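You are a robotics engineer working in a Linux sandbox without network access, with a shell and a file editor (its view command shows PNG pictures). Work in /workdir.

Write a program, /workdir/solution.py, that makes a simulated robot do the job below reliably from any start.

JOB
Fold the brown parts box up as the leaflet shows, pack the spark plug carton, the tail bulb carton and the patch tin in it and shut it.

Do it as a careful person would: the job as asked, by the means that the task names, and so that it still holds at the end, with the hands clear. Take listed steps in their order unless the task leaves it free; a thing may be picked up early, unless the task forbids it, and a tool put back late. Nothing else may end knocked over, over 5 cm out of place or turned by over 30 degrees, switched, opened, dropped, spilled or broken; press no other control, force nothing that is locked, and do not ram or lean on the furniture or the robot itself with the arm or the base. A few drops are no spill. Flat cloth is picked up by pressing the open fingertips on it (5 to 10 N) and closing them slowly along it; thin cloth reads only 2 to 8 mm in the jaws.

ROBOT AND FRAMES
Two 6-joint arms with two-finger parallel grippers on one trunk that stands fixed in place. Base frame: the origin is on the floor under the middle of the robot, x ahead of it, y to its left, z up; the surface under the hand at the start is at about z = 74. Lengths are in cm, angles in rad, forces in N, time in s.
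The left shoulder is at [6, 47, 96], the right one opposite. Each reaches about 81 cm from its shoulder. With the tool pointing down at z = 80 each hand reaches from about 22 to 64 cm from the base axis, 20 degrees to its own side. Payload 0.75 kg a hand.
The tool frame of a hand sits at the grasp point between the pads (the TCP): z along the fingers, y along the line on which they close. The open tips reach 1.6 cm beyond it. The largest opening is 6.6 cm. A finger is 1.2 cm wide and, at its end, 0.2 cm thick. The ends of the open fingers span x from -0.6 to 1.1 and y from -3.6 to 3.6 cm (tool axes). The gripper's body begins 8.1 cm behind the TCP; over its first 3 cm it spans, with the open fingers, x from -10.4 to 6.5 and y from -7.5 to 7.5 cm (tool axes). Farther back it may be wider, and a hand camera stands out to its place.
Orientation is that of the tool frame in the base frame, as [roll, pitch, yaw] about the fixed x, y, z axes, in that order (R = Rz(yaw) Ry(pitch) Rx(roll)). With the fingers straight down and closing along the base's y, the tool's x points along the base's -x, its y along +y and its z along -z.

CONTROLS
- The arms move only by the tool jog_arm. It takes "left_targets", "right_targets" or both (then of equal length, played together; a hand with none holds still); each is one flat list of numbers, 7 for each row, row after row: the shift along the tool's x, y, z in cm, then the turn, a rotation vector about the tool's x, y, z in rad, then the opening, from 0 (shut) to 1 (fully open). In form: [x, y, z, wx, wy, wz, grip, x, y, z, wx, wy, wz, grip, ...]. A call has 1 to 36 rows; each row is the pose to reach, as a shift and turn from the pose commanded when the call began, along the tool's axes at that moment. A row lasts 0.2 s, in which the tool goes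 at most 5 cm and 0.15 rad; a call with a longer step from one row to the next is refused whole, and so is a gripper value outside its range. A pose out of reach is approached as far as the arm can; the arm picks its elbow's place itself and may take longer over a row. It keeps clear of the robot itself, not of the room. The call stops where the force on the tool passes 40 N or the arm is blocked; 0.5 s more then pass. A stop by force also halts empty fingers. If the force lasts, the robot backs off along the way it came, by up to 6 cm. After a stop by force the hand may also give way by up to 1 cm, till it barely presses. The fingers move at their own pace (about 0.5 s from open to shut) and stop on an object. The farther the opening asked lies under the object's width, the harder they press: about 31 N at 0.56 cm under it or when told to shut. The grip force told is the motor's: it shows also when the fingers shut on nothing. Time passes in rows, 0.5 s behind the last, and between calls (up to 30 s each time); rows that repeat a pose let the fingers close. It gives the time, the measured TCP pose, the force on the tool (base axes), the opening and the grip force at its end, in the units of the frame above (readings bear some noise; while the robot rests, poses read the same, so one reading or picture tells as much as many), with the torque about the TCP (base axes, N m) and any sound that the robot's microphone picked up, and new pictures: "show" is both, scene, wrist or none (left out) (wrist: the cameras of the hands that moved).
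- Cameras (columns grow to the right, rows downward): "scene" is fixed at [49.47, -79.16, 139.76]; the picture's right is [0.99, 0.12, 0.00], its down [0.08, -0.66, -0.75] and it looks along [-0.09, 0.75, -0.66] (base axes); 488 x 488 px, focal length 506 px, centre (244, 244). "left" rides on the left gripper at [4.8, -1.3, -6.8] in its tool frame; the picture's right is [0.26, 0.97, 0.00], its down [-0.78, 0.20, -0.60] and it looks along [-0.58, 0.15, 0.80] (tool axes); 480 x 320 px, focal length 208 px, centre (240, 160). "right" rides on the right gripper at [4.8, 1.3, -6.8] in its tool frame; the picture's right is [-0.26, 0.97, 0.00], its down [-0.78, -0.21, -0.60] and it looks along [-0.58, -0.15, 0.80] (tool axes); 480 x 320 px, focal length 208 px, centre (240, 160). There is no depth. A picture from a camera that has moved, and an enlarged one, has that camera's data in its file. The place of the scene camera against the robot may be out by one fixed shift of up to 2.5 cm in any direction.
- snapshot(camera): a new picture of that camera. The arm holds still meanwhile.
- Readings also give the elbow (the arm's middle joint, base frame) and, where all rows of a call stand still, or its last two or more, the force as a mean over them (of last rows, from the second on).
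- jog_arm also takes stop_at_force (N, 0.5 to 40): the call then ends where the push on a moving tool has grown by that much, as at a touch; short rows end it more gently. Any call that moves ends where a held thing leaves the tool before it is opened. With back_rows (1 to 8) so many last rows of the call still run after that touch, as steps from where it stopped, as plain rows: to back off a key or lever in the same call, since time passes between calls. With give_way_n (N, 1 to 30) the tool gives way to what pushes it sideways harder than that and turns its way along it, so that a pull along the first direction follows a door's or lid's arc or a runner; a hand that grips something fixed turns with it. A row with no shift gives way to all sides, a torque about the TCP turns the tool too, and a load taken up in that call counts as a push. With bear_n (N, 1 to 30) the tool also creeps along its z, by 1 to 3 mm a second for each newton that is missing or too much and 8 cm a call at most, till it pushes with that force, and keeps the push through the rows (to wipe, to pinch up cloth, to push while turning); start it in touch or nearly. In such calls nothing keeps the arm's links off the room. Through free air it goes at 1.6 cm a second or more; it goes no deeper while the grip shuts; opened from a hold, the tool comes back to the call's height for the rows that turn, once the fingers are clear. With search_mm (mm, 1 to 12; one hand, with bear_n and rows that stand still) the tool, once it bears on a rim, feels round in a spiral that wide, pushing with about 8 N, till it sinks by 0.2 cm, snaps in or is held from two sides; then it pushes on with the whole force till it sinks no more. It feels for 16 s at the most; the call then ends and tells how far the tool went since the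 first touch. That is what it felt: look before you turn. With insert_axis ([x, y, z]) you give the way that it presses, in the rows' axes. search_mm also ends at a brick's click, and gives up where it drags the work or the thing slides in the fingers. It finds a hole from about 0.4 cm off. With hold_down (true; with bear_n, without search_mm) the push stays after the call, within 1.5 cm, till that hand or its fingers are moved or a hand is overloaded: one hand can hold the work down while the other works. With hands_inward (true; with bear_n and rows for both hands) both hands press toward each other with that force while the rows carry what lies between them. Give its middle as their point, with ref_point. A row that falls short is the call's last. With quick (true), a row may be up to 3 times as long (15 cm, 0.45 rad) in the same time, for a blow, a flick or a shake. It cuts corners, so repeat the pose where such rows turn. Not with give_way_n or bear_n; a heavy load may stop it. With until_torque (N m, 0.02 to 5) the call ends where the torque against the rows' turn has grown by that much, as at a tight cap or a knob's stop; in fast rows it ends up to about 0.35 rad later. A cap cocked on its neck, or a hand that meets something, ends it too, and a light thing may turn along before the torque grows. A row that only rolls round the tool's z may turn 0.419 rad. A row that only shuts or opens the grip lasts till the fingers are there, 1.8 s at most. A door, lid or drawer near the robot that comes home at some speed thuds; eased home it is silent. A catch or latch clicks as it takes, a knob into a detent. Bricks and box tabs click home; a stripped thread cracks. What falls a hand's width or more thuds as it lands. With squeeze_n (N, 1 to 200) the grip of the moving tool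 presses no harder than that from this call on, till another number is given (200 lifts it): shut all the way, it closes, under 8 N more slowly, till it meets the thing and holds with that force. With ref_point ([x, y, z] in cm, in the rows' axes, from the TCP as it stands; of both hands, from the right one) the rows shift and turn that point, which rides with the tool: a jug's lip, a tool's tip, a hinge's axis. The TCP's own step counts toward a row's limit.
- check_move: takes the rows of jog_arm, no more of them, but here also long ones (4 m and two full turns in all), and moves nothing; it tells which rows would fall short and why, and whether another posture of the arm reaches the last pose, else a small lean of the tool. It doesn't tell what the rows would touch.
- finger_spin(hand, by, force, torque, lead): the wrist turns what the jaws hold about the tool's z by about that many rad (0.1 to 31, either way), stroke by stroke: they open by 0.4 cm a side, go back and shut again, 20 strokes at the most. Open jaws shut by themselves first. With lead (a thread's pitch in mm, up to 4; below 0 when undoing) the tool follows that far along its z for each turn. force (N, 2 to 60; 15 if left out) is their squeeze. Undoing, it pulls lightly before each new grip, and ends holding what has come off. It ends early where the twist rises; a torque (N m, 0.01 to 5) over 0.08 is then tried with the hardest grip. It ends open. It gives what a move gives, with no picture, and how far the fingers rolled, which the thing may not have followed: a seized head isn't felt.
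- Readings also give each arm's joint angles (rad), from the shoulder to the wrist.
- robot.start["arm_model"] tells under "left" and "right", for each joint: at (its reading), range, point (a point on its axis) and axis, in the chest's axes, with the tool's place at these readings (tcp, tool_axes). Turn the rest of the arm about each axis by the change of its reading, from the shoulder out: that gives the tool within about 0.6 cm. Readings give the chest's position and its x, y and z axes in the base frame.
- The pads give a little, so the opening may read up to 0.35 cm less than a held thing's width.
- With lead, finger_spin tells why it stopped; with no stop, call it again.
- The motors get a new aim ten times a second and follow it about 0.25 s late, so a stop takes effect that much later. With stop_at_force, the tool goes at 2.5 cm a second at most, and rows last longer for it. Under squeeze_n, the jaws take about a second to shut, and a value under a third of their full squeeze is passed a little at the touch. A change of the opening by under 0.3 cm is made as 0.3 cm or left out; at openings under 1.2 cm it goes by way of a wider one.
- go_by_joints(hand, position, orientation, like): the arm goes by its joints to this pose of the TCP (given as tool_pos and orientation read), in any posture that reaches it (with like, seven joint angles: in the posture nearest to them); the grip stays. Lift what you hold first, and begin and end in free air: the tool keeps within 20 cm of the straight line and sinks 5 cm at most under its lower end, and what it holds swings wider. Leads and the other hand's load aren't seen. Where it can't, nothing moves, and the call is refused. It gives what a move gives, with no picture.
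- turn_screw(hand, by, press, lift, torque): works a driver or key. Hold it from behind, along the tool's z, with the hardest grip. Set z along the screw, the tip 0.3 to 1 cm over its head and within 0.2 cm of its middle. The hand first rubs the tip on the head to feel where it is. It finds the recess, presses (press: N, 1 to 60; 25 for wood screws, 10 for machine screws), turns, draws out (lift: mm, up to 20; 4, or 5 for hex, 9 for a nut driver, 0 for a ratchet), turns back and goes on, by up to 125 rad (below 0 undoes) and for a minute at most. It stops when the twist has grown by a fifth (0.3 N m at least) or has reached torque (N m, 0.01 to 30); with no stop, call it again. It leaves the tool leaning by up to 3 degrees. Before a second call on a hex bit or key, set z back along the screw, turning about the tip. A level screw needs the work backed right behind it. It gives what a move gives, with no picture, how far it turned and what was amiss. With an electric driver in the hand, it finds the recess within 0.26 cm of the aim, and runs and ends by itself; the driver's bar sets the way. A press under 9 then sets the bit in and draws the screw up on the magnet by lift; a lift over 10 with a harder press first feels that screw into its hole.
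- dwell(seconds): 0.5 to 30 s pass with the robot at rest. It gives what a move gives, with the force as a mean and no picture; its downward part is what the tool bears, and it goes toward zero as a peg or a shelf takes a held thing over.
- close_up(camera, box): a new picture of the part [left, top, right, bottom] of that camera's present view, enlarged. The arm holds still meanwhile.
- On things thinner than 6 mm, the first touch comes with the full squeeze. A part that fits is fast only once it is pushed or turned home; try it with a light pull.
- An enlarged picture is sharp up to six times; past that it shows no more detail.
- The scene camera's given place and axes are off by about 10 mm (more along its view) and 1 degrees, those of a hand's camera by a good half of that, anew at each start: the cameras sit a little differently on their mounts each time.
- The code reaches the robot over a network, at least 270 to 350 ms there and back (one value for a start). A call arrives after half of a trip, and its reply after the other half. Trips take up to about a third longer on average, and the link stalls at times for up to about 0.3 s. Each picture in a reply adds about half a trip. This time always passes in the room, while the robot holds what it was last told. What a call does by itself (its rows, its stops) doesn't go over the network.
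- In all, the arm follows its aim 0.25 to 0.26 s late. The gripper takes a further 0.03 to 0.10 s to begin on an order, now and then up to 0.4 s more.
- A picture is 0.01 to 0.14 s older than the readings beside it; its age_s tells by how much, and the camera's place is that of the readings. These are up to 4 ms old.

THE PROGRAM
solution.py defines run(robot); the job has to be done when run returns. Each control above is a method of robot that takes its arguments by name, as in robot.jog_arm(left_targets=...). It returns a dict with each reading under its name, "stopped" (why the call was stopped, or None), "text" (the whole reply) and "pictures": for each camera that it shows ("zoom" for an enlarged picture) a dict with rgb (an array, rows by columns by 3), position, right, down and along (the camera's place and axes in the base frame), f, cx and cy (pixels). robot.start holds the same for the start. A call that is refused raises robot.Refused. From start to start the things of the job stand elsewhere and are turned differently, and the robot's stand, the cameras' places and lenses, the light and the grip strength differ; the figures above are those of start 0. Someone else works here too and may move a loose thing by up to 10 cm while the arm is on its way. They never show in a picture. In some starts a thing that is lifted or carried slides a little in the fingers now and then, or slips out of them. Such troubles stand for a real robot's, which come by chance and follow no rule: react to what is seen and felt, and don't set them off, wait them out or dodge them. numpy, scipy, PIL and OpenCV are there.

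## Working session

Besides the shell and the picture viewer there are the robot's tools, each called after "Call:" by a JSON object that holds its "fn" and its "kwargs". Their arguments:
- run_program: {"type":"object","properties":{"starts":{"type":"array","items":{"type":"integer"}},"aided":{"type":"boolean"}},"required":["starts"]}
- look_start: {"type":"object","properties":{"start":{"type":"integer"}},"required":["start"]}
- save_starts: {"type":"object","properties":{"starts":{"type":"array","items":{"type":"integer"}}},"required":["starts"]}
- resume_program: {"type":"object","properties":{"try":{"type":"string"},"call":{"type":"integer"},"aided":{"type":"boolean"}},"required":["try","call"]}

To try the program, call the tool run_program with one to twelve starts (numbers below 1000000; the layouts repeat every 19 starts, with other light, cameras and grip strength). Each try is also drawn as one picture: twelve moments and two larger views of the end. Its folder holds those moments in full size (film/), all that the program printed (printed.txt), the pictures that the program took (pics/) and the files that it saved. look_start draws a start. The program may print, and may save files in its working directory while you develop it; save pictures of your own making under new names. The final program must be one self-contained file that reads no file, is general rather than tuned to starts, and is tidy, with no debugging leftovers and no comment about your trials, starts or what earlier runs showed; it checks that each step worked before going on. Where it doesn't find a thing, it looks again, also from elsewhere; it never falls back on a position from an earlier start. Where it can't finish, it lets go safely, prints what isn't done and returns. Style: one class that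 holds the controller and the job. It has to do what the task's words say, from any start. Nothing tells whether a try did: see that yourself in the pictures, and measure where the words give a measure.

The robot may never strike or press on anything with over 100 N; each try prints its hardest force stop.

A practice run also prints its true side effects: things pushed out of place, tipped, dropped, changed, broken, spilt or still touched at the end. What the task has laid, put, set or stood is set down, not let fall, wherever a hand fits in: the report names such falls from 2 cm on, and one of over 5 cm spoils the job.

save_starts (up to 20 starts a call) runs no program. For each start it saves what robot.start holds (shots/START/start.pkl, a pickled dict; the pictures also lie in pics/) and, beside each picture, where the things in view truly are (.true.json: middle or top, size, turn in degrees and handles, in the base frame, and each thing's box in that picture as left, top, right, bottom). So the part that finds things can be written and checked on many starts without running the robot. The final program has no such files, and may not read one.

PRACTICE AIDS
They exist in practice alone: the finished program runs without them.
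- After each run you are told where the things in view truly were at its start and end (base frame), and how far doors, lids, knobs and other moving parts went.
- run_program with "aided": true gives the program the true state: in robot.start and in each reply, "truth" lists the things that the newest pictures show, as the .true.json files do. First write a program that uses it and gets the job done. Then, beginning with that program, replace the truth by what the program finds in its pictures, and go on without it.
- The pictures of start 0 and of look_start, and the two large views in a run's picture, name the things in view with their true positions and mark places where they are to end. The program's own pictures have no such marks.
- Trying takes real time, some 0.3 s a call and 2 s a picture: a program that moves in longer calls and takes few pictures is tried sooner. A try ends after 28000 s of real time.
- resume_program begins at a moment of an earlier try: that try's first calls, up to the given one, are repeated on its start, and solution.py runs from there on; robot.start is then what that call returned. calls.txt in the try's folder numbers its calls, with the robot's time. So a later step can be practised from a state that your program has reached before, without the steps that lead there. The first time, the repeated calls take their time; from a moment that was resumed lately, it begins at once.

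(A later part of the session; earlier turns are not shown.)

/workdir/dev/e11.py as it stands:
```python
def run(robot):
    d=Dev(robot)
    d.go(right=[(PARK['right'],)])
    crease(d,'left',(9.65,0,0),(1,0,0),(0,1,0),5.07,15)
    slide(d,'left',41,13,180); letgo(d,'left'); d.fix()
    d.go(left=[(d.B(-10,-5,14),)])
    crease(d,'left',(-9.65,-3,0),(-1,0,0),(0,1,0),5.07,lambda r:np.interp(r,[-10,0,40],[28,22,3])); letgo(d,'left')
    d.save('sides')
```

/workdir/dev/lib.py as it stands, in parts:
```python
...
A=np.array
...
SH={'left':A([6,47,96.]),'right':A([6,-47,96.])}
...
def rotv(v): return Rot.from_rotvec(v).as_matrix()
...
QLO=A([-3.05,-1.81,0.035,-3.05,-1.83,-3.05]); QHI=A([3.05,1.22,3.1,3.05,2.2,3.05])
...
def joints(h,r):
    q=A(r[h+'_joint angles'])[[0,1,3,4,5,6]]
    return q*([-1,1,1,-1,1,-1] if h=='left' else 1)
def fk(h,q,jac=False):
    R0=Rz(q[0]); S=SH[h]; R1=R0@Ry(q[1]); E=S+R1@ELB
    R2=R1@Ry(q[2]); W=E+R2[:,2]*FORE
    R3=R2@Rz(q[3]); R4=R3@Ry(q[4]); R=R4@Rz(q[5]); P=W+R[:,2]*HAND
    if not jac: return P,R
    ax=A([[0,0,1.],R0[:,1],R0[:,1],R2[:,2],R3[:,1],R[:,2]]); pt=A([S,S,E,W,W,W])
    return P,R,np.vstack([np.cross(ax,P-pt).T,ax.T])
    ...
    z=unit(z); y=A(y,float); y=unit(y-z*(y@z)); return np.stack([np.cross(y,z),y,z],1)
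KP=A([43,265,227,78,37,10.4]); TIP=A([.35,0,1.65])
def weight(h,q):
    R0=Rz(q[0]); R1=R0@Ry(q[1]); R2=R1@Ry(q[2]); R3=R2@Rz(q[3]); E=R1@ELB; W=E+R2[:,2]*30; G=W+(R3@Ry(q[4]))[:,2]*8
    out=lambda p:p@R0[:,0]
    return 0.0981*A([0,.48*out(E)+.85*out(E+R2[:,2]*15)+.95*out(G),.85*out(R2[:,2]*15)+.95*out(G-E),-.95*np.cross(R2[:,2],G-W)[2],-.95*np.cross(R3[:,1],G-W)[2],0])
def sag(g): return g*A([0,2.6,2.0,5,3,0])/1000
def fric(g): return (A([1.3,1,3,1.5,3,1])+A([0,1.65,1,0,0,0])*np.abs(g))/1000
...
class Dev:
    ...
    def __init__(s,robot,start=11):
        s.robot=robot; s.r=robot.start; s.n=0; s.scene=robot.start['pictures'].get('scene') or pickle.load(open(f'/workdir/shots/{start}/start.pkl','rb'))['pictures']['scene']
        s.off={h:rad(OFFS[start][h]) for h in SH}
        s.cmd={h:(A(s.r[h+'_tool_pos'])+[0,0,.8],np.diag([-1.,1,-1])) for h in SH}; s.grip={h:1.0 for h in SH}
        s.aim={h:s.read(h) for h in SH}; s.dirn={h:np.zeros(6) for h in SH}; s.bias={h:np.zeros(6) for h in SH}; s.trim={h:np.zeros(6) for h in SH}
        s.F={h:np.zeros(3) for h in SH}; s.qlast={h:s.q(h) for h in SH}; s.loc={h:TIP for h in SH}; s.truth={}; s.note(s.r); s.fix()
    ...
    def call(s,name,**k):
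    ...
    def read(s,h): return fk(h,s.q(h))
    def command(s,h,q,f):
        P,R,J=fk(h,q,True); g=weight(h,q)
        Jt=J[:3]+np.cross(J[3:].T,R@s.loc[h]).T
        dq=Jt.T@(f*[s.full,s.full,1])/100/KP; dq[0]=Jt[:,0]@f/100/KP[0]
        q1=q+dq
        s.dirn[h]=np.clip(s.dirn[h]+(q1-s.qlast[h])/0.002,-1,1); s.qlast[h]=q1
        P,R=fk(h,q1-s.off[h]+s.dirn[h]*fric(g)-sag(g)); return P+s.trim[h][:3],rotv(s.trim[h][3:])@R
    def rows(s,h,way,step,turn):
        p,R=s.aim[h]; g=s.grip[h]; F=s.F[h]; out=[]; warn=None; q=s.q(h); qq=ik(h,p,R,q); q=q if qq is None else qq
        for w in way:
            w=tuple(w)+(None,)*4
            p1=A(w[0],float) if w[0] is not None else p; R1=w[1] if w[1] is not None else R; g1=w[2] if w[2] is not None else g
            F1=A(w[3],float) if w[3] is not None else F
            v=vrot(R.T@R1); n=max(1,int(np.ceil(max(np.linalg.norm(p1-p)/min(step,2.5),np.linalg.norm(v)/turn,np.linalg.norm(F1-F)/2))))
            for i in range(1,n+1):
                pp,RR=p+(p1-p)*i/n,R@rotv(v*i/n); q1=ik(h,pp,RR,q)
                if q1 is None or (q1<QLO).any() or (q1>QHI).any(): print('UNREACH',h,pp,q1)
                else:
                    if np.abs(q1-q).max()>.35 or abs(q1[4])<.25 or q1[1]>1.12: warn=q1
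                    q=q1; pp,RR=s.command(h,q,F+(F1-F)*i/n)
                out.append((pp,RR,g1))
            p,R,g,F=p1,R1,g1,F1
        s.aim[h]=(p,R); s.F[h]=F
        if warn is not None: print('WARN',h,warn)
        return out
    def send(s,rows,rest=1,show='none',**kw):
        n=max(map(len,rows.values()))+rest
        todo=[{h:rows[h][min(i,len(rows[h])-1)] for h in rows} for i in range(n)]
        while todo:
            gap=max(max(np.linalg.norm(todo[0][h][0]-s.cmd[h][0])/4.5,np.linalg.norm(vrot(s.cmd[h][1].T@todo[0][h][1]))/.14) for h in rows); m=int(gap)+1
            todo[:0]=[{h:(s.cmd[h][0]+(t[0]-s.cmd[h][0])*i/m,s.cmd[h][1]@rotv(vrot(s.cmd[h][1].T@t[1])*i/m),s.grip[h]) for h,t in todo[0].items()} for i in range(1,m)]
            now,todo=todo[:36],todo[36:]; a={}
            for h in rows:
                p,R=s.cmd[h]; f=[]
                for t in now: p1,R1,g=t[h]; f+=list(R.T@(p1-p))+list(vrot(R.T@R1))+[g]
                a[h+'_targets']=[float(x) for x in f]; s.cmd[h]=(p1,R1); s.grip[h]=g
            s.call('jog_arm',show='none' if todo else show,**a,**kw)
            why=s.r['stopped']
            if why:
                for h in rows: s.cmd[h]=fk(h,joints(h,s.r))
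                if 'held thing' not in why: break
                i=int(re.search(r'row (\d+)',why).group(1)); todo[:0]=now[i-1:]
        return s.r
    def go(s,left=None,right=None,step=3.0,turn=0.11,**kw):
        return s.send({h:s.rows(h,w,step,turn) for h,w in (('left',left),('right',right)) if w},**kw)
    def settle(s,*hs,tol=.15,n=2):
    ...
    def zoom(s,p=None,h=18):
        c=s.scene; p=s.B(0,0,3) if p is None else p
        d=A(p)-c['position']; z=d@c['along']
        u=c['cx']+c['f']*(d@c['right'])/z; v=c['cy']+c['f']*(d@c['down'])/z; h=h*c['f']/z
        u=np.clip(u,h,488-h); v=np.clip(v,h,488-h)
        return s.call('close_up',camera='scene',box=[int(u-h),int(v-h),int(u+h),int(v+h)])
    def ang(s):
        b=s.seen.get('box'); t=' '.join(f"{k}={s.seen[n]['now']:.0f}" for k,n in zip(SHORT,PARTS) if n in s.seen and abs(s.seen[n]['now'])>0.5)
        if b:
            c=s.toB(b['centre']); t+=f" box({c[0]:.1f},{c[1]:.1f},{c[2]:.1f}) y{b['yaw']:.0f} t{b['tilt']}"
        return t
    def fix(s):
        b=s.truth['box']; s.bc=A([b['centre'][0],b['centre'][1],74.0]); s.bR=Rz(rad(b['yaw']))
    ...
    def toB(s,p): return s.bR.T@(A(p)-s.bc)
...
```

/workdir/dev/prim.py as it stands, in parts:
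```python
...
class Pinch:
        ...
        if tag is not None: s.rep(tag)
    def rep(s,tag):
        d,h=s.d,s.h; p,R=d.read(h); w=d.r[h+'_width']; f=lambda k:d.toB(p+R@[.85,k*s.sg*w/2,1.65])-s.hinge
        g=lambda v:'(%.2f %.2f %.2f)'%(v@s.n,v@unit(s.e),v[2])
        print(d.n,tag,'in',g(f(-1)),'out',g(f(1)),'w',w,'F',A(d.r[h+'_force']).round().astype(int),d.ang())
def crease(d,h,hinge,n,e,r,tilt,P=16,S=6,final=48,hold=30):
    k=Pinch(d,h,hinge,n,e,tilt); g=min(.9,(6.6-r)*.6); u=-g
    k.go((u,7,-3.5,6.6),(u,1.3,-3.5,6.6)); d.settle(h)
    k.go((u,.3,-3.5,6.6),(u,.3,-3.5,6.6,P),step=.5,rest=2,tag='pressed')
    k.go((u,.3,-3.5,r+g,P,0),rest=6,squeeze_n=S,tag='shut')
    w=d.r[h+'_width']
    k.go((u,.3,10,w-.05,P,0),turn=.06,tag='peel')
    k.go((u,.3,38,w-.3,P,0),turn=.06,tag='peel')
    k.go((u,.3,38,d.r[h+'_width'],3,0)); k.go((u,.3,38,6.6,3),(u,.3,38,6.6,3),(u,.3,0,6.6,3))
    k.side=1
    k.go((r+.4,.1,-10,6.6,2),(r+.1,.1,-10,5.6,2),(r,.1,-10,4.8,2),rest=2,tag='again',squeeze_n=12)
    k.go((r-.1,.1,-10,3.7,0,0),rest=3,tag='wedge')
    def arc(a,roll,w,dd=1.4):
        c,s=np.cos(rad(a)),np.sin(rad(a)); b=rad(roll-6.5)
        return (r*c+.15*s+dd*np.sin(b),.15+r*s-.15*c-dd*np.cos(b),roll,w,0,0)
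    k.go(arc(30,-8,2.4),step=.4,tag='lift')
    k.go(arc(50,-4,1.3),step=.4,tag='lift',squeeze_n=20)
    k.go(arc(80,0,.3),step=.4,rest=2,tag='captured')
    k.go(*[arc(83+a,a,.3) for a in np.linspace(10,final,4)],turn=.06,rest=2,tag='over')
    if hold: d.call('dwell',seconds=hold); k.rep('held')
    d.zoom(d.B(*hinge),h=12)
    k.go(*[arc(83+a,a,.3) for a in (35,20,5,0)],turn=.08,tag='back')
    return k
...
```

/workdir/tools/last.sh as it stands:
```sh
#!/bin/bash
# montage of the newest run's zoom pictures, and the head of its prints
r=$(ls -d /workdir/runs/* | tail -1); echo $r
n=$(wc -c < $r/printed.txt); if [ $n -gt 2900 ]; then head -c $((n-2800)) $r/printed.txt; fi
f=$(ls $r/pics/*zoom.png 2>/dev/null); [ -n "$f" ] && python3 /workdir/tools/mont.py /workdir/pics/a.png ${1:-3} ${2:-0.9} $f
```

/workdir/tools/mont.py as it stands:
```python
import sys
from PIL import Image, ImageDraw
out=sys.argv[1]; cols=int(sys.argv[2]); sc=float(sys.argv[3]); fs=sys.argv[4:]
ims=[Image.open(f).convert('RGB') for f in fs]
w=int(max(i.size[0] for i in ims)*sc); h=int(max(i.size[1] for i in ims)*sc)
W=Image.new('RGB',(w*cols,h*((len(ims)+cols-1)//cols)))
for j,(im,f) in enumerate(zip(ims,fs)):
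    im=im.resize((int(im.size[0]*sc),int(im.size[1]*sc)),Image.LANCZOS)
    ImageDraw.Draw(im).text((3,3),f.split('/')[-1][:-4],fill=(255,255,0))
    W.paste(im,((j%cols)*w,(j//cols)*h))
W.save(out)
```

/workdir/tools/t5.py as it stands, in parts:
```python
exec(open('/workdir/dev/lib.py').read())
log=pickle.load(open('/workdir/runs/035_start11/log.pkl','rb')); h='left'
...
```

```bash
cd /workdir; r=$(ls -d runs/* | tail -1); head -6 $r/printed.txt; sed -n 3,14p $r/joints.txt | sed 's/\. / /g; s/  */ /g'
```

```text
4 pressed in (-0.87 -0.17 0.35) out (5.65 0.07 0.06) w 6.53 F [ 6 -8 20]  box(0.0,0.0,0.1) y180 t0
5 shut in (-0.58 -0.21 0.29) out (5.16 -0.17 0.00) w 5.75 F [-1  1 19]  box(0.3,0.0,0.1) y180 t0
6 peel in (-0.60 -0.10 0.37) out (4.99 -0.06 1.41) w 5.68 F [-6  8 24] Rs=15 box(0.3,0.0,0.1) y180 t0
7 peel in (-0.76 0.07 0.47) out (3.52 0.09 3.77) w 5.41 F [-8 10 28] Rs=46 box(0.2,0.1,0.1) y180 t0
STOPPED stopped in row 6 (left hand): the held thing left the tool; the commanded pose is now the measured one
11 again in (0.12 0.05 1.78) out (4.83 0.08 0.90) w 4.79 F [ 1 -2 -2] Rs=20 box(-0.1,0.1,0.2) y180 t0
3 l q [-0.99 0.62 1.72 -0.1 0.53 0.7 ] D [ -3 -20 6 2 -0 -8.] E [ 1 2 -2 3 -2 1.] dir [-1 0.3 1 1 -0.4 -1 ] t [-0.06 0.11 -0.02 0.25 0.07 0.27] e [ 0.12 -0.01 -0.04] F [ 2 -2 -0.]
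4 l q [-0.99 0.64 1.72 -0.13 0.52 0.69] D [-6 24 24 10 25 6.] E [ 4 -2 -1 -11 6 -26.] dir [-1 1 1 -1 1 -1.] t [-0.06 0.11 -0.02 0.25 0.07 0.27] e [0.05 0.05 0.11] F [ 6 -8 20.]
5 l q [-0.99 0.65 1.72 -0.12 0.53 0.71] D [ 1 24 11 1 15 -8.] E [ 0 -2 -0 -1 15 -9.] dir [ 1 1 -1 -1 1 1.] t [-0.06 0.11 -0.02 0.25 0.07 0.27] e [-0.18 0.17 0.02] F [-1 1 19.]
6 l q [-0.9 0.71 1.56 -0.33 0.81 0.88] D [ 4 25 7 5 2 -1.] E [ -2 -4 4 -0 7 -11.] dir [ 1 1 -1 -1 1 1.] t [-0.06 0.11 -0.02 0.25 0.07 0.27] e [-0.27 0.07 0.09] F [-6 8 24.]
7 l q [-0.76 0.98 1.13 -0.55 1.39 0.91] D [ 6 26 2 14 -24 3.] E [-4 -8 8 2 -7 -5.] dir [ 1 1 -1 -1 1 -1.] t [-0.06 0.11 -0.02 0.25 0.07 0.27] e [-0.14 -0.09 0.15] F [-8 10 28.]
8 l q [-0.76 0.98 1.12 -0.55 1.39 0.91] D [ 4 -31 -4 -5 5 0.] E [ -2 -9 2 5 -10 -2.] dir [ 1 -1 -1 -1 1 -0.8] t [-0.06 0.11 -0.02 0.25 0.07 0.27] e [ 0.15 -0.15 0.25] F [ 1 -1 -0.]
9 l q [-0.76 0.97 1.11 -0.55 1.4 0.91] D [ 2 -21 3 -3 -5 3.] E [ -0 -19 -5 3 -0 -5.] dir [ 1 -1 -1 -1 1 -0.8] t [-0.06 0.11 -0.02 0.25 0.07 0.27] e [ 0.37 -0.28 0.98] F [ 1 -0 -1.]
10 l q [-0.97 0.64 1.7 -0.18 0.58 0.77] D [ -3 -18 1 -3 -3 -1.] E [ 2 -14 6 7 4 -8.] dir [-1 -1 1 1 -1 -1.] t [-0.06 0.11 -0.02 0.25 0.07 0.27] e [0.08 0.13 0.49] F [ 2 -2 -1.]
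11 l q [-1.04 0.59 1.8 0.1 0.41 0.5 ] D [ -3 -13 2 -6 -4 6.] E [ 1 -19 3 12 4 -13.] dir [-1 -1 1 1 -1 -1.] t [-0.06 0.11 -0.02 0.25 0.07 0.27] e [ 0.22 -0.05 0.82] F [ 1 -2 -2.]
12 l q [-1.05 0.58 1.8 0.11 0.4 0.48] D [ -3 -15 4 -7 -5 4.] E [ 1 -21 -0 14 2 -13.] dir [-1 -1 1 1 -1 -1.] t [-0.06 0.11 -0.02 0.25 0.07 0.27] e [ 0.34 -0.25 1.03] F [ 1 -3 -2.]
13 l q [-1.04 0.57 1.78 0.03 0.45 0.56] D [ 2 -15 -11 -4 3 1.] E [ -1 -22 3 7 -0 -7.] dir [ 1 -1 -1 -1 1 1.] t [-0.06 0.11 -0.02 0.25 0.07 0.27] e [ 0.17 -0.24 0.97] F [ 0 0 -2.]
14 l q [-1 0.56 1.73 -0.08 0.56 0.67] D [ 4 -15 -11 -2 6 1.] E [ -3 -22 2 4 -3 -6.] dir [ 1 -1 -1 -1 1 1.] t [-0.06 0.11 -0.02 0.25 0.07 0.27] e [ 0.11 -0.33 1.03] F [-1 0 -2.]
```

```bash
cd /workdir; python3 - <<'EOF'
s=open('dev/lib.py').read()
s=s.replace("for h in rows: s.cmd[h]=fk(h,joints(h,s.r))","for h in rows: q=joints(h,s.r); P,R=fk(h,q-sag(weight(h,q))); s.cmd[h]=(P+s.trim[h][:3],rotv(s.trim[h][3:])@R)")
s=s.replace("np.linalg.norm(F1-F)/2)","(np.linalg.norm(F1)-np.linalg.norm(F))/3)")
s=s.replace("s.cmd={h:(A(s.r[h+'_tool_pos'])+[0,0,.8],np.diag([-1.,1,-1])) for h in SH}; s.grip={h:1.0 for h in SH}","s.cmd={h:fk(h,joints(h,s.r)-sag(weight(h,joints(h,s.r)))) for h in SH}; s.grip={h:1.0 for h in SH}")
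s=s.replace("if q1 is None or (q1<QLO).any() or (q1>QHI).any(): print('UNREACH',h,pp,q1)","if q1 is None or (q1<QLO).any() or (q1>QHI).any(): raise RuntimeError(f'UNREACH {h} {pp} {q1}')")
open('dev/lib.py','w').write(s)
s=open('dev/prim.py').read()
s=s.replace("k.go((u,.3,38,d.r[h+'_width'],3,0)); k.go((u,.3,38,6.6,3),(u,.3,38,6.6,3),(u,.3,0,6.6,3))","k.go((u,.3,38,6.6,3),(u,.3,38,6.6,3),(u,.3,0,6.6,3),tag='open')")
s=s.replace("final=48","final=50")
open('dev/prim.py','w').write(s)
s=open('dev/e11.py').read()
s=s.replace("crease(d,'left',(9.65,0,0),(1,0,0),(0,1,0),5.07,15)","crease(d,'left',(9.65,-3,0),(1,0,0),(0,1,0),5.07,lambda r:np.interp(r,[0,40],[10,30]))")
open('dev/e11.py','w').write(s)
EOF
cat dev/lib.py dev/prim.py dev/e11.py > solution.py
```

```text
(no output)
```

Call:
{"fn": "run_program", "kwargs": {"starts": [11], "aided": true}}

```text
start 11: the program ran to its end; ended at 155 s after 40 calls; force stops 0; side effects: none; picture: runs/040_start11/film.png
truly, at the start (base frame, cm): brown parts box middle [44.5, 6.3, 74.1], turned 180.0 degrees; spark plug carton middle [37.9, 43.3, 75.2], turned -113.0 degrees; brown parts box inside top [44.5, 6.1, 74.3], turned 180.0 degrees; tail bulb carton middle [64.9, 19.1, 75.3], turned 61.0 degrees; patch tin middle [54.6, -40.4, 75.0], turned -101.0 degrees; brown parts box right lid wing middle [33.2, -13.9, 74.1], turned to 0.0 degrees (shut 90.0, open 0.0); brown parts box right back ear middle [32.2, -3.8, 74.1], turned to 0.0 degrees (shut 90.0, open 0.0); brown parts box lid middle [44.3, -13.6, 74.1], turned to 0.0 degrees (shut 90.0, open 0.0); brown parts box right front ear middle [32.3, 16.6, 74.1], turned to -0.0 degrees (shut 90.0, open 0.0); brown parts box back wall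 middle [44.4, -3.9, 74.1], turned to -0.0 degrees (shut 90.0, open 0.0); brown parts box inner wall middle [44.6, 22.3, 74.1], turned to -0.0 degrees (shut 90.0, open 0.0); brown parts box lid flap middle [44.3, -22.9, 74.1], turned to 0.0 degrees (shut 90.0, open 0.0); brown parts box wall top middle [44.6, 19.4, 74.1], turned to -0.0 degrees (shut 90.0, open 0.0); brown parts box front wall middle [44.5, 16.5, 74.1], turned to -0.0 degrees (shut 90.0, open 0.0); brown parts box right side middle [32.3, 6.4, 74.1], turned to 0.0 degrees (shut 90.0, open 0.0); brown parts box left lid wing middle [55.5, -14.0, 74.1], turned to 0.0 degrees (shut 90.0, open 0.0)
truly, at the end (base frame, cm): brown parts box middle [39.5, 12.4, 74.2], turned -178.0 degrees; spark plug carton middle [37.9, 43.3, 75.2], turned -113.0 degrees; brown parts box inside top [39.5, 12.3, 74.3], turned -178.0 degrees; tail bulb carton middle [64.9, 19.1, 75.3], turned 61.0 degrees; patch tin middle [54.6, -40.4, 75.0], turned -101.0 degrees; brown parts box left side middle [51.7, 13.0, 74.2], turned to -0.0 degrees (shut 90.0, open 0.0); brown parts box left front ear middle [51.2, 23.2, 74.2], turned to 1.1 degrees (shut 90.0, open 0.0); brown parts box front wall middle [39.0, 22.7, 74.2], turned to 0.1 degrees (shut 90.0, open 0.0); brown parts box wall top middle [38.9, 25.5, 74.2], turned to 0.0 degrees (shut 90.0, open 0.0); brown parts box left back ear middle [52.1, 2.8, 74.2], turned to 1.1 degrees (shut 90.0, open 0.0); brown parts box inner wall middle [38.8, 28.4, 74.2], turned to -0.0 degrees (shut 90.0, open 0.0); brown parts box back wall middle [39.9, 2.2, 74.2], turned to -0.0 degrees (shut 90.0, open 0.0); brown parts box right side middle [29.5, 12.0, 76.7], turned to 81.9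 degrees (shut 90.0, open 0.0); brown parts box right front ear middle [29.0, 22.3, 76.7], turned to -1.2 degrees (shut 90.0, open 0.0); brown parts box left lid wing middle [51.5, -7.3, 74.2], turned to 0.3 degrees (shut 90.0, open 0.0); brown parts box right back ear middle [29.9, 1.8, 76.7], turned to -0.5 degrees (shut 90.0, open 0.0)
truly, parts that move: brown parts box right lid wing turns from 90 (shut) to 0 (open) degrees: 0 at the start, 0 to 0 on the way, 0 at the end; brown parts box right back ear turns from 90 (shut) to 0 (open) degrees: 0 at the start, -5.3 to 0 on the way, -0.5 at the end; brown parts box lid turns from 90 (shut) to 0 (open) degrees: 0 at the start, -0.4 to 0 on the way, 0 at the end; brown parts box right front ear turns from 90 (shut) to 0 (open) degrees: -0 at the start, -5.1 to -0 on the way, -1.2 at the end; brown parts box back wall turns from 90 (shut) to 0 (open) degrees: -0 at the start, -1.4 to 1.5 on the way, -0 at the end; brown parts box inner wall turns from 90 (shut) to 0 (open) degrees: -0 at the start, -0 to -0 on the way, -0 at the end; brown parts box lid flap turns from 90 (shut) to 0 (open) degrees: 0 at the start, 0 to 0 on the way, 0 at the end; brown parts box wall top turns from 90 (shut) to 0 (open) degrees: -0 at the start, -0 to -0 on the way, 0 at the end
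(0.2,0.0,0.2) y-179 t0
12 captured in (0.58 0.08 3.66) out (0.92 0.08 3.67) w 0.34 F [-2  3  0] Rs=82 box(0.2,0.0,0.2) y-179 t0
13 over in (-2.39 0.01 2.68) out (-2.24 0.01 2.86) w 0.24 F [-3  1  2] Rs=137 Rfe=-3 Lfe=1 Rbe=-2 fw=1 bw=-1 box(0.2,-0.4,0.3) y-177 t1
14 held in (-2.46 -0.04 2.54) out (-2.31 -0.04 2.72) w 0.24 F [0 0 1] Rs=138 Rfe=-5 Lfe=1 Rbe=-5 fw=1 bw=-1 box(0.2,-0.4,0.3) y-177 t1
16 back in (0.22 0.10 3.97) out (0.42 0.10 3.97) w 0.2 F [ 2 -3  0] Rs=90 Rfe=-1 Lfe=1 fw=1 bw=2 box(0.4,0.0,0.3) y-180 t1
slid [40.9 13.  74. ] Rs=90 Rfe=-1 Lfe=1 fw=1 bw=1 box(0.0,0.0,0.3) y180 t1
20 off l [ 9.99 -4.19  8.43] err [ 0.21 -0.31 -0.27] F [ 1  1 -2] Rs=82 Rfe=-1 Lfe=1 fw=1 box(0.0,0.0,0.2) y180 t0
25 pressed in (-0.70 -0.16 0.50) out (5.73 -0.06 0.19) w 6.43 F [-10   5  30] Rs=82 Rfe=-1 Lfe=1 Lbe=1 fw=1 box(0.0,0.0,0.2) y180 t0
26 shut in (-0.29 -0.15 0.46) out (5.21 -0.06 0.25) w 5.51 F [ 6 -4 10] Rs=82 Rfe=-1 Lfe=1 Lbe=1 fw=1 box(-0.1,-0.0,0.2) y180 t0
27 peel in (-0.37 -0.46 0.46) out (3.30 -0.43 1.06) w 3.71 F [ 0  0 13] Rs=82 Rfe=-1 Lfe=1 Lbe=1 box(0.3,0.0,0.2) y-179 t0
28 peel in (0.74 -0.82 0.48) out (0.74 -0.82 0.48) w 0.0 F [-3  3 11] Rs=82 Rfe=-1 Lfe=1 Lbe=1 box(-0.4,-0.0,0.2) y-180 t0
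WARN left [-0.66  0.71  1.59  0.42  0.39  0.58]
29 open in (-0.48 -0.24 0.48) out (6.12 -0.23 0.49) w 6.6 F [-4  4  7] Rs=82 Rfe=-1 Lfe=1 Lbe=1 box(0.6,0.4,0.2) y-179 t0
30 again in (0.91 -0.19 1.17) out (5.64 -0.19 0.38) w 4.79 F [0 0 3] Rs=82 Rfe=-1 Lfe=1 Lbe=1 box(0.6,0.4,0.2) y-179 t0
31 wedge in (2.82 -0.13 0.62) out (4.36 -0.13 0.36) w 1.56 F [1 0 1] Rs=82 Rfe=-1 Lfe=1 Lbe=1 box(0.8,0.5,0.2) y-178 t0
32 lift in (3.15 -0.02 1.39) out (3.15 -0.02 1.39) w 0.0 F [ 5 -2 -2] Rs=82 Rfe=-1 Lfe=1 Lbe=1 box(1.4,0.6,0.2) y-178 t0
33 lift in (2.62 0.05 2.61) out (2.62 0.05 2.61) w 0.0 F [ 4 -2 -2] Rs=82 Rfe=-1 Lfe=1 Lbe=1 box(1.4,0.6,0.2) y-178 t0
34 captured in (0.88 0.08 3.71) out (0.88 0.08 3.71) w 0.0 F [ 4 -3 -1] Rs=82 Rfe=-1 Lfe=1 Lbe=1 box(1.4,0.6,0.2) y-178 t0
35 over in (-2.46 0.14 2.72) out (-2.46 0.14 2.72) w 0.0 F [ 1 -1  2] Rs=82 Rfe=-1 Lfe=1 Lbe=1 box(1.4,0.6,0.2) y-178 t0
36 held in (-2.57 -0.04 2.42) out (-2.57 -0.04 2.42) w 0.0 F [-1  0  1] Rs=82 Rfe=-1 Lfe=1 Lbe=1 box(1.4,0.6,0.2) y-178 t0
38 back in (0.61 0.07 3.74) out (0.61 0.07 3.74) w 0.0 F [-3  1  1] Rs=82 Rfe=-1 Lfe=1 Lbe=1 box(1.4,0.6,0.2) y-178 t0
40 off l [-10.44  -4.78   8.24] err [-0.18  0.08 -0.17] F [-3  2 -2] Rs=82 Rfe=-1 Lfe=1 Lbe=1 box(1.4,0.6,0.2) y-178 t0
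saved sides at call 40
```

```bash
cd /workdir; sed -i 's/-gt 2900/-gt 1400/; s/n-2800/n-1300/' tools/last.sh; tools/last.sh 2
```

```text
/workdir/runs/040_start11
3 pressed in (-0.83 -0.28 0.29) out (5.69 -0.10 -0.02) w 6.53 F [ 5 -3 23]  box(0.0,0.0,0.2) y180 t0
4 shut in (-0.69 -0.26 0.33) out (5.09 -0.25 0.04) w 5.78 F [ 0  1 22]  box(0.2,0.0,0.1) y180 t0
5 peel in (-0.67 -0.17 0.36) out (4.95 -0.16 1.39) w 5.71 F [-3  6 22] Rs=15 box(0.2,0.0,0.1) y180 t0
6 peel in (-0.83 -0.04 0.54) out (3.45 -0.01 3.84) w 5.41 F [-9 10 29] Rs=46 box(0.1,0.0,0.1) y-180 t0
7 open in (-0.84 -0.20 0.27) out (5.76 -0.23 0.31) w 6.6 F [ 2 -3  1] Rs=20 box(0.0,0.0,0.2) y-180 t0
8 again in (0.35 -0.13 0.92) out (5.10 -0.11 0.08) w 4.83 F [ 1 -2 -1] Rs=20 box(0.0,0.0,0.2) y-180 t0
9 wedge in (1.50 -0.03 0.82) out (4.58 -0.03 0.27) w 3.13 F [ 1 -1  0] Rs=19 box(0.2,0.0,0.2) y-179 t0
10 lift in (2.05 0.09 1.52) out (4.07 0.07 1.24) w 2.04 F [0 0 1] Rs=32 box(0.1,0.0,0.2) y-179 t0
11 lift in (1.97 0.12 2.86) out (2.96 0.11 2.78) w 0.99 F [ 0  1 -1] Rs=55 box(0.2,0.0,0.2) y-179 t0
12 captured in (0.58 0.08 3.66) out (0.92 0.08 3.67) w 0.34 F [-2  3  0] Rs=82 box(0.2,0.0,0.2) y-179 t0
13 over in (-2.39 0.01 2.68) out (-2.24 0.01 2.86) w 0.24 F [-3  1  2] Rs=137 Rfe=-3 Lfe=1 Rbe=-2 fw=1 bw=-1 box(0.2,-0.4,0.3) y-177 t1
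14 held in (-2.46 -0.04 2.54) out (-2.31 -0.04 2.72) w 0.24 F [0 0 1] Rs=138 Rfe=-5 Lfe=1 Rbe=-5 fw=1 bw=-1 box(0.2,-0.4,0.3) y-177 t1
16 back in (0.22 0.10 3.97) out (0.42 0.10 3.97) w 0.2 F [ 2 -3  0] Rs=90 Rfe=-1 Lfe=1 fw=1 bw=2 box(0.4,0.0,0.3) y-180 t1
slid [40.9 13.  74. ] Rs=90 Rfe=-1 Lfe=1 fw=1 bw=1 box(0.0,0.0,0.3) y180 t1
20 off l [ 9.99 -4.19  8.43] err [ 0.21 -0.31 -0.27] F [ 1  1 -2] Rs=82 Rfe=-1 Lfe=1 fw=1 box(0.0,0.0,0.2) y180 t0
25 pressed in (-0.70 -0.16 0.50) out (5.73 -0.06 0.19) w 6.43 F [-10   5  30] Rs=82 Rfe=-1 Lfe=1 Lbe=1 fw=1 box(0.0,0.0,0.2) y180 t0
26 shut in (-0.29 -0.15 0.46) out (5.21 -0.06 0.25) w 5.51 F [ 6 -4 10] Rs=82 Rfe=-1 Lfe=1 Lbe=1 fw=1 box(-0.1,-0.0,0.2) y180 t0
27 peel in (-0.37 -0.46 0.46) out (3.30 -0.43 1.06) w 3.71 F [ 0  0 13] Rs=82 Rfe=-1 Lfe=1 Lbe=1 box(0.3,0.0,0.2) y-179 t0
28 peel in (0.74 -0.82 0.48) out (0.74 -0.82 0.48) w 0.0 F [-3  3 11] Rs=82 Rfe=-1 Lfe=1 Lbe=1 box(-0.
```

```bash
cd /workdir; cat > dev/look.py <<'EOF'
def run(robot):
    d=Dev(robot); print(d.r['left_force'],d.r['left_ft_torque'],d.r['left_joint angles']); p,R=d.read('left'); d.zoom(p-[0,0,1],h=5); d.call('snapshot',camera='left'); print(d.ang())
EOF
cat dev/lib.py dev/prim.py dev/look.py > solution.py
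```

```text
(no output)
```

Call:
{"fn": "resume_program", "kwargs": {"try": "runs/040_start11", "call": 26, "aided": true}}

```text
start 11: the program ran to its end; ended at 93 s after 2 calls; force stops 0; side effects: kit box is still touched; kit box left side is still touched; picture: runs/041_start11/film.png
truly, at the start (base frame, cm): brown parts box middle [44.5, 6.3, 74.1], turned 180.0 degrees; spark plug carton middle [37.9, 43.3, 75.2], turned -113.0 degrees; brown parts box inside top [44.5, 6.1, 74.3], turned 180.0 degrees; tail bulb carton middle [64.9, 19.1, 75.3], turned 61.0 degrees; patch tin middle [54.6, -40.4, 75.0], turned -101.0 degrees; brown parts box right lid wing middle [33.2, -13.9, 74.1], turned to 0.0 degrees (shut 90.0, open 0.0); brown parts box right back ear middle [32.2, -3.8, 74.1], turned to 0.0 degrees (shut 90.0, open 0.0); brown parts box lid middle [44.3, -13.6, 74.1], turned to 0.0 degrees (shut 90.0, open 0.0); brown parts box right front ear middle [32.3, 16.6, 74.1], turned to -0.0 degrees (shut 90.0, open 0.0); brown parts box back wall middle [44.4, -3.9, 74.1], turned to -0.0 degrees (shut 90.0, open 0.0); brown parts box inner wall middle [44.6, 22.3, 74.1], turned to -0.0 degrees (shut 90.0, open 0.0); brown parts box lid flap middle [44.3, -22.9, 74.1], turned to 0.0 degrees (shut 90.0, open 0.0); brown parts box wall top middle [44.6, 19.4, 74.1], turned to -0.0 degrees (shut 90.0, open 0.0); brown parts box front wall middle [44.5, 16.5, 74.1], turned to -0.0 degrees (shut 90.0, open 0.0); brown parts box right side middle [32.3, 6.4, 74.1], turned to 0.0 degrees (shut 90.0, open 0.0); brown parts box left lid wing middle [55.5, -14.0, 74.1], turned to 0.0 degrees (shut 90.0, open 0.0)
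truly, at the end (base frame, cm): brown parts box middle [41.0, 13.0, 74.1], turned 180.0 degrees; spark plug carton middle [37.9, 43.3, 75.2], turned -113.0 degrees; brown parts box inside top [41.0, 12.8, 74.3], turned 180.0 degrees; tail bulb carton middle [64.9, 19.1, 75.3], turned 61.0 degrees; patch tin middle [54.6, -40.4, 75.0], turned -101.0 degrees; brown parts box left side middle [53.2, 13.0, 74.2], turned to 0.4 degrees (shut 90.0, open 0.0); brown parts box left front ear middle [53.2, 23.2, 74.2], turned to 1.2 degrees (shut 90.0, open 0.0); brown parts box left back ear middle [53.1, 2.8, 74.2], turned to 1.3 degrees (shut 90.0, open 0.0); brown parts box front wall middle [41.0, 23.2, 74.2], turned to 0.6 degrees (shut 90.0, open 0.0); brown parts box wall top middle [41.0, 26.1, 74.2], turned to 0.0 degrees (shut 90.0, open 0.0); brown parts box back wall middle [40.9, 2.8, 74.2], turned to 0.0 degrees (shut 90.0, open 0.0); brown parts box inner wall middle [41.1, 29.0, 74.2], turned to -0.0 degrees (shut 90.0, open 0.0); brown parts box right side middle [31.0, 13.1, 76.7], turned to 82.2 degrees (shut 90.0, open 0.0); brown parts box left lid wing middle [52.0, -7.3, 74.2], turned to 0.3 degrees (shut 90.0, open 0.0); brown parts box right front ear middle [31.0, 23.3, 76.7], turned to -1.2 degrees (shut 90.0, open 0.0); brown parts box right back ear middle [30.9, 2.9, 76.7], turned to -0.5 degrees (shut 90.0, open 0.0)
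truly, parts that move: brown parts box right lid wing turns from 90 (shut) to 0 (open) degrees: 0 at the start, 0 to 0 on the way, 0 at the end; brown parts box right back ear turns from 90 (shut) to 0 (open) degrees: 0 at the start, -5.3 to 0 on the way, -0.5 at the end; brown parts box lid turns from 90 (shut) to 0 (open) degrees: 0 at the start, -0.4 to 0 on the way, -0 at the end; brown parts box right front ear turns from 90 (shut) to 0 (open) degrees: -0 at the start, -5.1 to -0 on the way, -1.2 at the end; brown parts box back wall turns from 90 (shut) to 0 (open) degrees: -0 at the start, -1.4 to 1.5 on the way, 0 at the end; brown parts box inner wall turns from 90 (shut) to 0 (open) degrees: -0 at the start, -0 to -0 on the way, -0 at the end; brown parts box lid flap turns from 90 (shut) to 0 (open) degrees: 0 at the start, 0 to 0 on the way, 0 at the end; brown parts box wall top turns from 90 (shut) to 0 (open) degrees: -0 at the start, -0 to -0 on the way, 0 at the end
[6.4, -3.5, 9.3] [0.05, 0.21, -0.07] [0.48, 0.911, 0.0, 1.208, 0.414, 0.915, -1.347]
Rs=82 Rfe=-1 Lfe=1 Lbe=1 fw=1 box(0.0,0.0,0.1) y180 t0
```

```bash
cd /workdir; r=$(ls -d runs/* | tail -1); python3 tools/mont.py pics/a.png 2 1.3 $(ls $r/pics/*zoom.png | tail -1) $(ls $r/pics/*left.png | tail -1); grep -E '^(3|4|5|25|26|27) ' runs/040_start11/joints.txt | sed 's/\. / /g; s/  */ /g'
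```

```text
3 l q [-0.97 0.62 1.77 -0.02 0.57 0.63] D [-6 23 20 5 13 5.] E [ 5 -1 -2 -10 12 -16.] dir [-1 1 1 -1 1 -1.] t [0 0 0 0 0 0.] e [0.01 0.18 0.04] F [ 5 -3 23.]
4 l q [-0.97 0.62 1.76 -0.02 0.58 0.65] D [ -2 25 6 1 8 -11.] E [ 3 -2 0 -6 16 4.] dir [ 1 1 -1 -1 1 1.] t [0 0 0 0 0 0.] e [-0.1 0.24 0.06] F [ 0 1 22.]
5 l q [-0.86 0.66 1.68 -0.35 0.77 0.96] D [ 2 26 1 2 2 -3.] E [-1 -4 4 2 7 -5.] dir [ 1 1 -1 -1 1 1.] t [0 0 0 0 0 0.] e [-0.2 0.15 0.07] F [-3 6 22.]
25 l q [-0.48 0.92 1.19 -0.41 0.93 1.34] D [ -3 32 5 12 -10 6.] E [ 1 -6 3 5 -1 16.] dir [-0.9 1 1 1 -1 1 ] t [ 0.15 -0.16 0.15 -0.19 -0.31 -0.26] e [0.1 0.11 0.25] F [-10 5 30.]
26 l q [-0.48 0.91 1.21 -0.41 0.92 1.35] D [-4 -3 6 8 1 -1.] E [ 2 -6 1 7 -10 20.] dir [-1 -1 1 -0.8 -1 1 ] t [ 0.15 -0.16 0.15 -0.19 -0.31 -0.26] e [0.33 0.1 0.24] F [ 6 -4 10.]
27 l q [-0.57 0.78 1.43 -0.2 0.65 1.2 ] D [-6 -1 3 3 -4 8.] E [ 4 -6 8 6 17 2.] dir [-1 -1 1 1 -1 -1.] t [ 0.15 -0.16 0.15 -0.19 -0.31 -0.26] e [-0.3 0.43 -0.01] F [ 0 -0 13.]
```

View /workdir/pics/a.png

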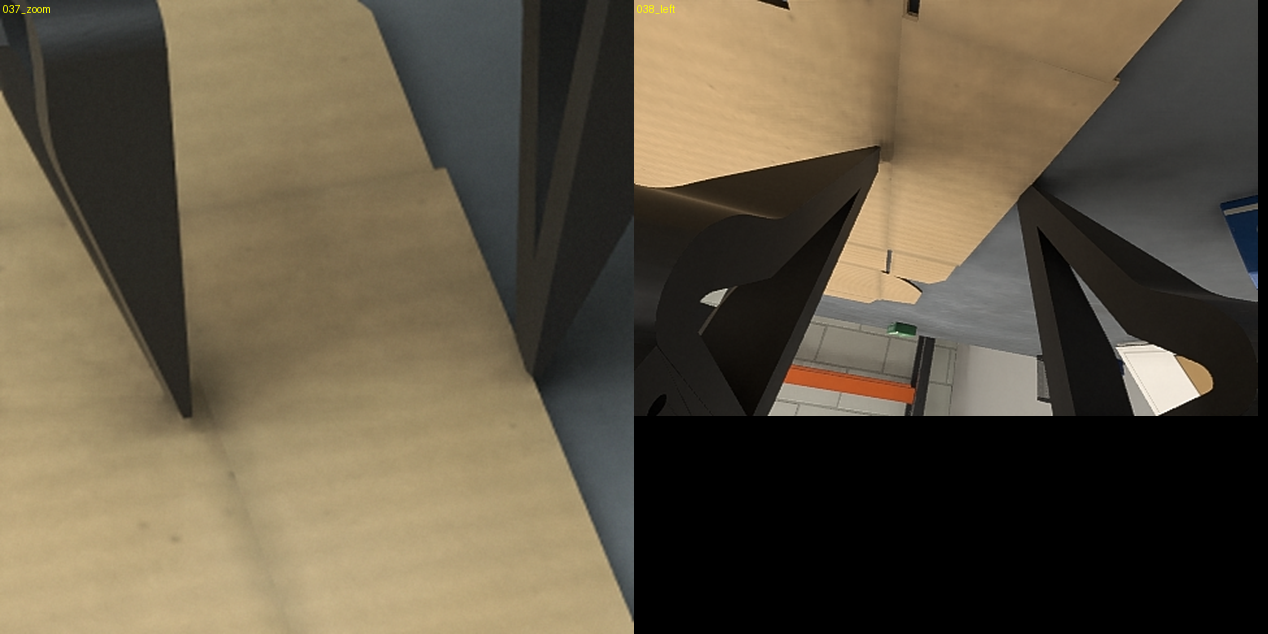

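```bash
cd /workdir; python3 - <<'EOF'
s=open('dev/lib.py').read()
s=s.replace("KP=A([43,265,227,78,37,10.4])","KP=A([43,215,215,78,37,10.4])")
s=s.replace("P,R=fk(h,q1-s.off[h]+s.dirn[h]*fric(g)-sag(g))","P,R=fk(h,q1-s.off[h]+s.dirn[h]*fric(g-dq*KP)-sag(g))")
open('dev/lib.py','w').write(s)
s=open('dev/prim.py').read()
a=s.index("    k.go((u,7,-3.5,6.6)"); b=s.index("    k.go((u,.3,10,w-.05")
s=s[:a]+'''    k.side=0; ro=-3.1; m=u+3.3
    k.go((m,7,ro,6.6),(m,1.2,ro,6.6)); d.settle(h)
    k.go((m,.15,ro,6.6),(m,.15,ro,6.6,P),step=.5,rest=2,tag='pressed')
    for i in range(4):
        sh=k.share()
        if .35<sh<.8: break
        ro+=np.clip((sh-.55)*2.5,-1.2,1.2); k.go((m,.15,ro,6.6,P),rest=2,tag='seat')
    ro-=.4; k.go((u+(r+g)/2,.15,ro,r+g,P,0),rest=6,squeeze_n=S,tag='shut')
    w=d.r[h+'_width']; k.side=-1; p,R=d.read(h); u=(d.toB(p+R@[.85,-k.sg*w/2,1.65])-k.hinge)@k.n
'''+s[b:]
s=s.replace("    def rep(s,tag):","""    def share(s):
        r=s.d.r; h=s.h; t=A(r[h+'_ft_torque'])@(s.d.bR@np.cross(s.n,U))*100
        return .5+t/max(r[h+'_force'][2],5)/max(r[h+'_width'],3)
    def rep(s,tag):""")
s=s.replace("'w',w,'F'","'w',w,'sh %.1f'%s.share(),'F'")
s=s.replace("k.go((u,.3,38,6.6,3),(u,.3,38,6.6,3),(u,.3,0,6.6,3),tag='open')","k.go((u,.3,38,6.6,3),(u,.3,38,6.6,3),(u,.3,0,6.6,3),tag='open'); d.fix()")
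s=s.replace("final=50","final=45").replace("P=16,S=6","P=18,S=7")
open('dev/prim.py','w').write(s)
EOF
cat dev/lib.py dev/prim.py dev/e11.py > solution.py; sed -i 's/-gt 1400/-gt 2900/; s/n-1300/n-2800/' tools/last.sh
```

```text
(no output)
```

Call:
{"fn": "run_program", "kwargs": {"starts": [11], "aided": true}}

```text
start 11: the program crashed; ended at 87 s after 24 calls; force stops 0; side effects: none; picture: runs/042_start11/film.png
truly, at the start (base frame, cm): brown parts box middle [44.5, 6.3, 74.1], turned 180.0 degrees; spark plug carton middle [37.9, 43.3, 75.2], turned -113.0 degrees; brown parts box inside top [44.5, 6.1, 74.3], turned 180.0 degrees; tail bulb carton middle [64.9, 19.1, 75.3], turned 61.0 degrees; patch tin middle [54.6, -40.4, 75.0], turned -101.0 degrees; brown parts box right lid wing middle [33.2, -13.9, 74.1], turned to 0.0 degrees (shut 90.0, open 0.0); brown parts box right back ear middle [32.2, -3.8, 74.1], turned to 0.0 degrees (shut 90.0, open 0.0); brown parts box lid middle [44.3, -13.6, 74.1], turned to 0.0 degrees (shut 90.0, open 0.0); brown parts box right front ear middle [32.3, 16.6, 74.1], turned to -0.0 degrees (shut 90.0, open 0.0); brown parts box back wall middle [44.4, -3.9, 74.1], turned to -0.0 degrees (shut 90.0, open 0.0); brown parts box inner wall middle [44.6, 22.3, 74.1], turned to -0.0 degrees (shut 90.0, open 0.0); brown parts box lid flap middle [44.3, -22.9, 74.1], turned to 0.0 degrees (shut 90.0, open 0.0); brown parts box wall top middle [44.6, 19.4, 74.1], turned to -0.0 degrees (shut 90.0, open 0.0); brown parts box front wall middle [44.5, 16.5, 74.1], turned to -0.0 degrees (shut 90.0, open 0.0); brown parts box right side middle [32.3, 6.4, 74.1], turned to 0.0 degrees (shut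 90.0, open 0.0); brown parts box left lid wing middle [55.5, -14.0, 74.1], turned to 0.0 degrees (shut 90.0, open 0.0)
truly, at the end (base frame, cm): brown parts box middle [44.3, 6.5, 74.2], turned 179.0 degrees; spark plug carton middle [37.9, 43.3, 75.2], turned -113.0 degrees; brown parts box inside top [44.3, 6.3, 74.3], turned 179.0 degrees; tail bulb carton middle [64.9, 19.1, 75.3], turned 61.0 degrees; patch tin middle [54.6, -40.4, 75.0], turned -101.0 degrees; brown parts box left side middle [56.5, 6.3, 74.2], turned to 0.0 degrees (shut 90.0, open 0.0); brown parts box left front ear middle [56.6, 16.6, 74.2], turned to -0.0 degrees (shut 90.0, open 0.0); brown parts box left back ear middle [56.4, -3.9, 74.2], turned to 0.0 degrees (shut 90.0, open 0.0); brown parts box front wall middle [44.4, 16.7, 74.2], turned to -0.0 degrees (shut 90.0, open 0.0); brown parts box wall top middle [44.5, 19.6, 74.2], turned to -0.0 degrees (shut 90.0, open 0.0); brown parts box back wall middle [44.2, -3.8, 74.2], turned to -0.0 degrees (shut 90.0, open 0.0); brown parts box inner wall middle [44.5, 22.4, 74.2], turned to 0.0 degrees (shut 90.0, open 0.0); brown parts box left lid wing middle [55.2, -13.9, 74.2], turned to 0.0 degrees (shut 90.0, open 0.0); brown parts box right side middle [32.1, 6.6, 74.2], turned to -0.0 degrees (shut 90.0, open 0.0); brown parts box right front ear middle [32.2, 16.8, 74.2], turned to 0.0 degrees (shut 90.0, open 0.0); brown parts box lid middle [44.1, -13.5, 74.1], turned to 0.0 degrees (shut 90.0, open 0.0)
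truly, parts that move: brown parts box right lid wing turns from 90 (shut) to 0 (open) degrees: 0 at the start, 0 to 0 on the way, 0 at the end; brown parts box right back ear turns from 90 (shut) to 0 (open) degrees: 0 at the start, 0 to 0.1 on the way, 0.1 at the end; brown parts box lid turns from 90 (shut) to 0 (open) degrees: 0 at the start, 0 to 0 on the way, 0 at the end; brown parts box right front ear turns from 90 (shut) to 0 (open) degrees: -0 at the start, -0 to -0 on the way, 0 at the end; brown parts box back wall turns from 90 (shut) to 0 (open) degrees: -0 at the start, -0 to -0 on the way, -0 at the end; brown parts box inner wall turns from 90 (shut) to 0 (open) degrees: -0 at the start, -0 to -0 on the way, 0 at the end; brown parts box lid flap turns from 90 (shut) to 0 (open) degrees: 0 at the start, 0 to 0 on the way, 0 at the end; brown parts box wall top turns from 90 (shut) to 0 (open) degrees: -0 at the start, -0 to -0 on the way, -0 at the end
F [0 1 7]  box(1.8,-0.8,0.1) y-178 t0
7 open in (-0.26 0.06 0.28) out (6.34 0.03 0.32) w 6.6 sh 0.4 F [ 1 -3  2]  box(1.1,-0.2,0.1) y-179 t0
8 again in (0.46 -0.11 0.88) out (5.15 -0.10 0.08) w 4.76 sh 0.4 F [ 1 -1 -1]  box(-0.0,-0.1,0.2) y-179 t0
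9 wedge in (2.06 -0.10 0.51) out (4.43 -0.09 0.10) w 2.41 sh 0.8 F [ 2 -3 -1]  box(-0.5,0.0,0.2) y-180 t0
10 lift in (3.08 0.06 1.22) out (3.15 0.06 1.21) w 0.07 sh 0.1 F [ 0  1 -2]  box(-0.9,0.0,0.2) y179 t0
11 lift in (2.63 0.02 2.46) out (2.70 0.02 2.46) w 0.07 sh -0.2 F [ 0  0 -2]  box(-0.9,0.0,0.2) y179 t0
12 captured in (0.72 -0.03 3.61) out (0.79 -0.03 3.61) w 0.07 sh 0.2 F [-2  2  0]  box(-0.9,0.0,0.2) y179 t0
13 over in (-2.17 -0.04 2.84) out (-2.12 -0.04 2.89) w 0.07 sh 0.1 F [-1  0  1]  box(-0.9,0.0,0.2) y179 t0
14 held in (-2.22 -0.06 2.73) out (-2.17 -0.06 2.78) w 0.07 sh 0.5 F [0 0 1]  box(-0.9,0.0,0.2) y179 t0
16 back in (0.49 0.02 3.55) out (0.56 0.02 3.55) w 0.07 sh 1.0 F [ 2 -4 -2]  box(-0.9,0.0,0.2) y179 t0
slid [44.3  6.5 74. ]  box(0.0,0.0,0.2) y179 t0
20 off l [14.86 -9.75  8.57] err [ 0.1  -0.02 -0.12] F [ 0  2 -1]  box(0.0,0.0,0.2) y179 t0
WARN left [-0.52  1.21  0.56 -0.41  1.24  1.16]
Traceback (most recent call last):
  File "solution.py", line 269, in run
    crease(d,'left',(-9.65,-3,0),(-1,0,0),(0,1,0),5.07,lambda r:np.interp(r,[-10,0,40],[28,22,3])); letgo(d,'left')
    ~~~~~~^^^^^^^^^^^^^^^^^^^^^^^^^^^^^^^^^^^^^^^^^^^^^^^^^^^^^^^^^^^^^^^^^^^^^^^^^^^^^^^^^^^^^^^^
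  File "solution.py", line 232, in crease
    k.go((m,.15,ro,6.6),(m,.15,ro,6.6,P),step=.5,rest=2,tag='pressed')
    ~~~~^^^^^^^^^^^^^^^^^^^^^^^^^^^^^^^^^^^^^^^^^^^^^^^^^^^^^^^^^^^^^^
  File "solution.py", line 219, in go
    s.d.go(**{s.h:[s.way(*w) for w in ws]},**k)
    ~~~~~~^^^^^^^^^^^^^^^^^^^^^^^^^^^^^^^^^^^^^
  File "solution.py", line 128, in go
    return s.send({h:s.rows(h,w,step,turn) for h,w in (('left',left),('right',right)) if w},**kw)
                     ~~~~~~^^^^^^^^^^^^^^^
  File "solution.py", line 100, in rows
    if q1 is None or (q1<QLO).any() or (q1>QHI).any(): raise RuntimeError(f'UNREACH {h} {pp} {q1}')
                                                       ^^^^^^^^^^^^^^^^^^^^^^^^^^^^^^^^^^^^^^^^^^^^
RuntimeError: UNREACH left [56.5   9.18 76.35] [-0.52  1.22  0.56 -0.41  1.23  1.17]
```

```bash
cd /workdir; tools/last.sh 2
```

```text
/workdir/runs/042_start11
```

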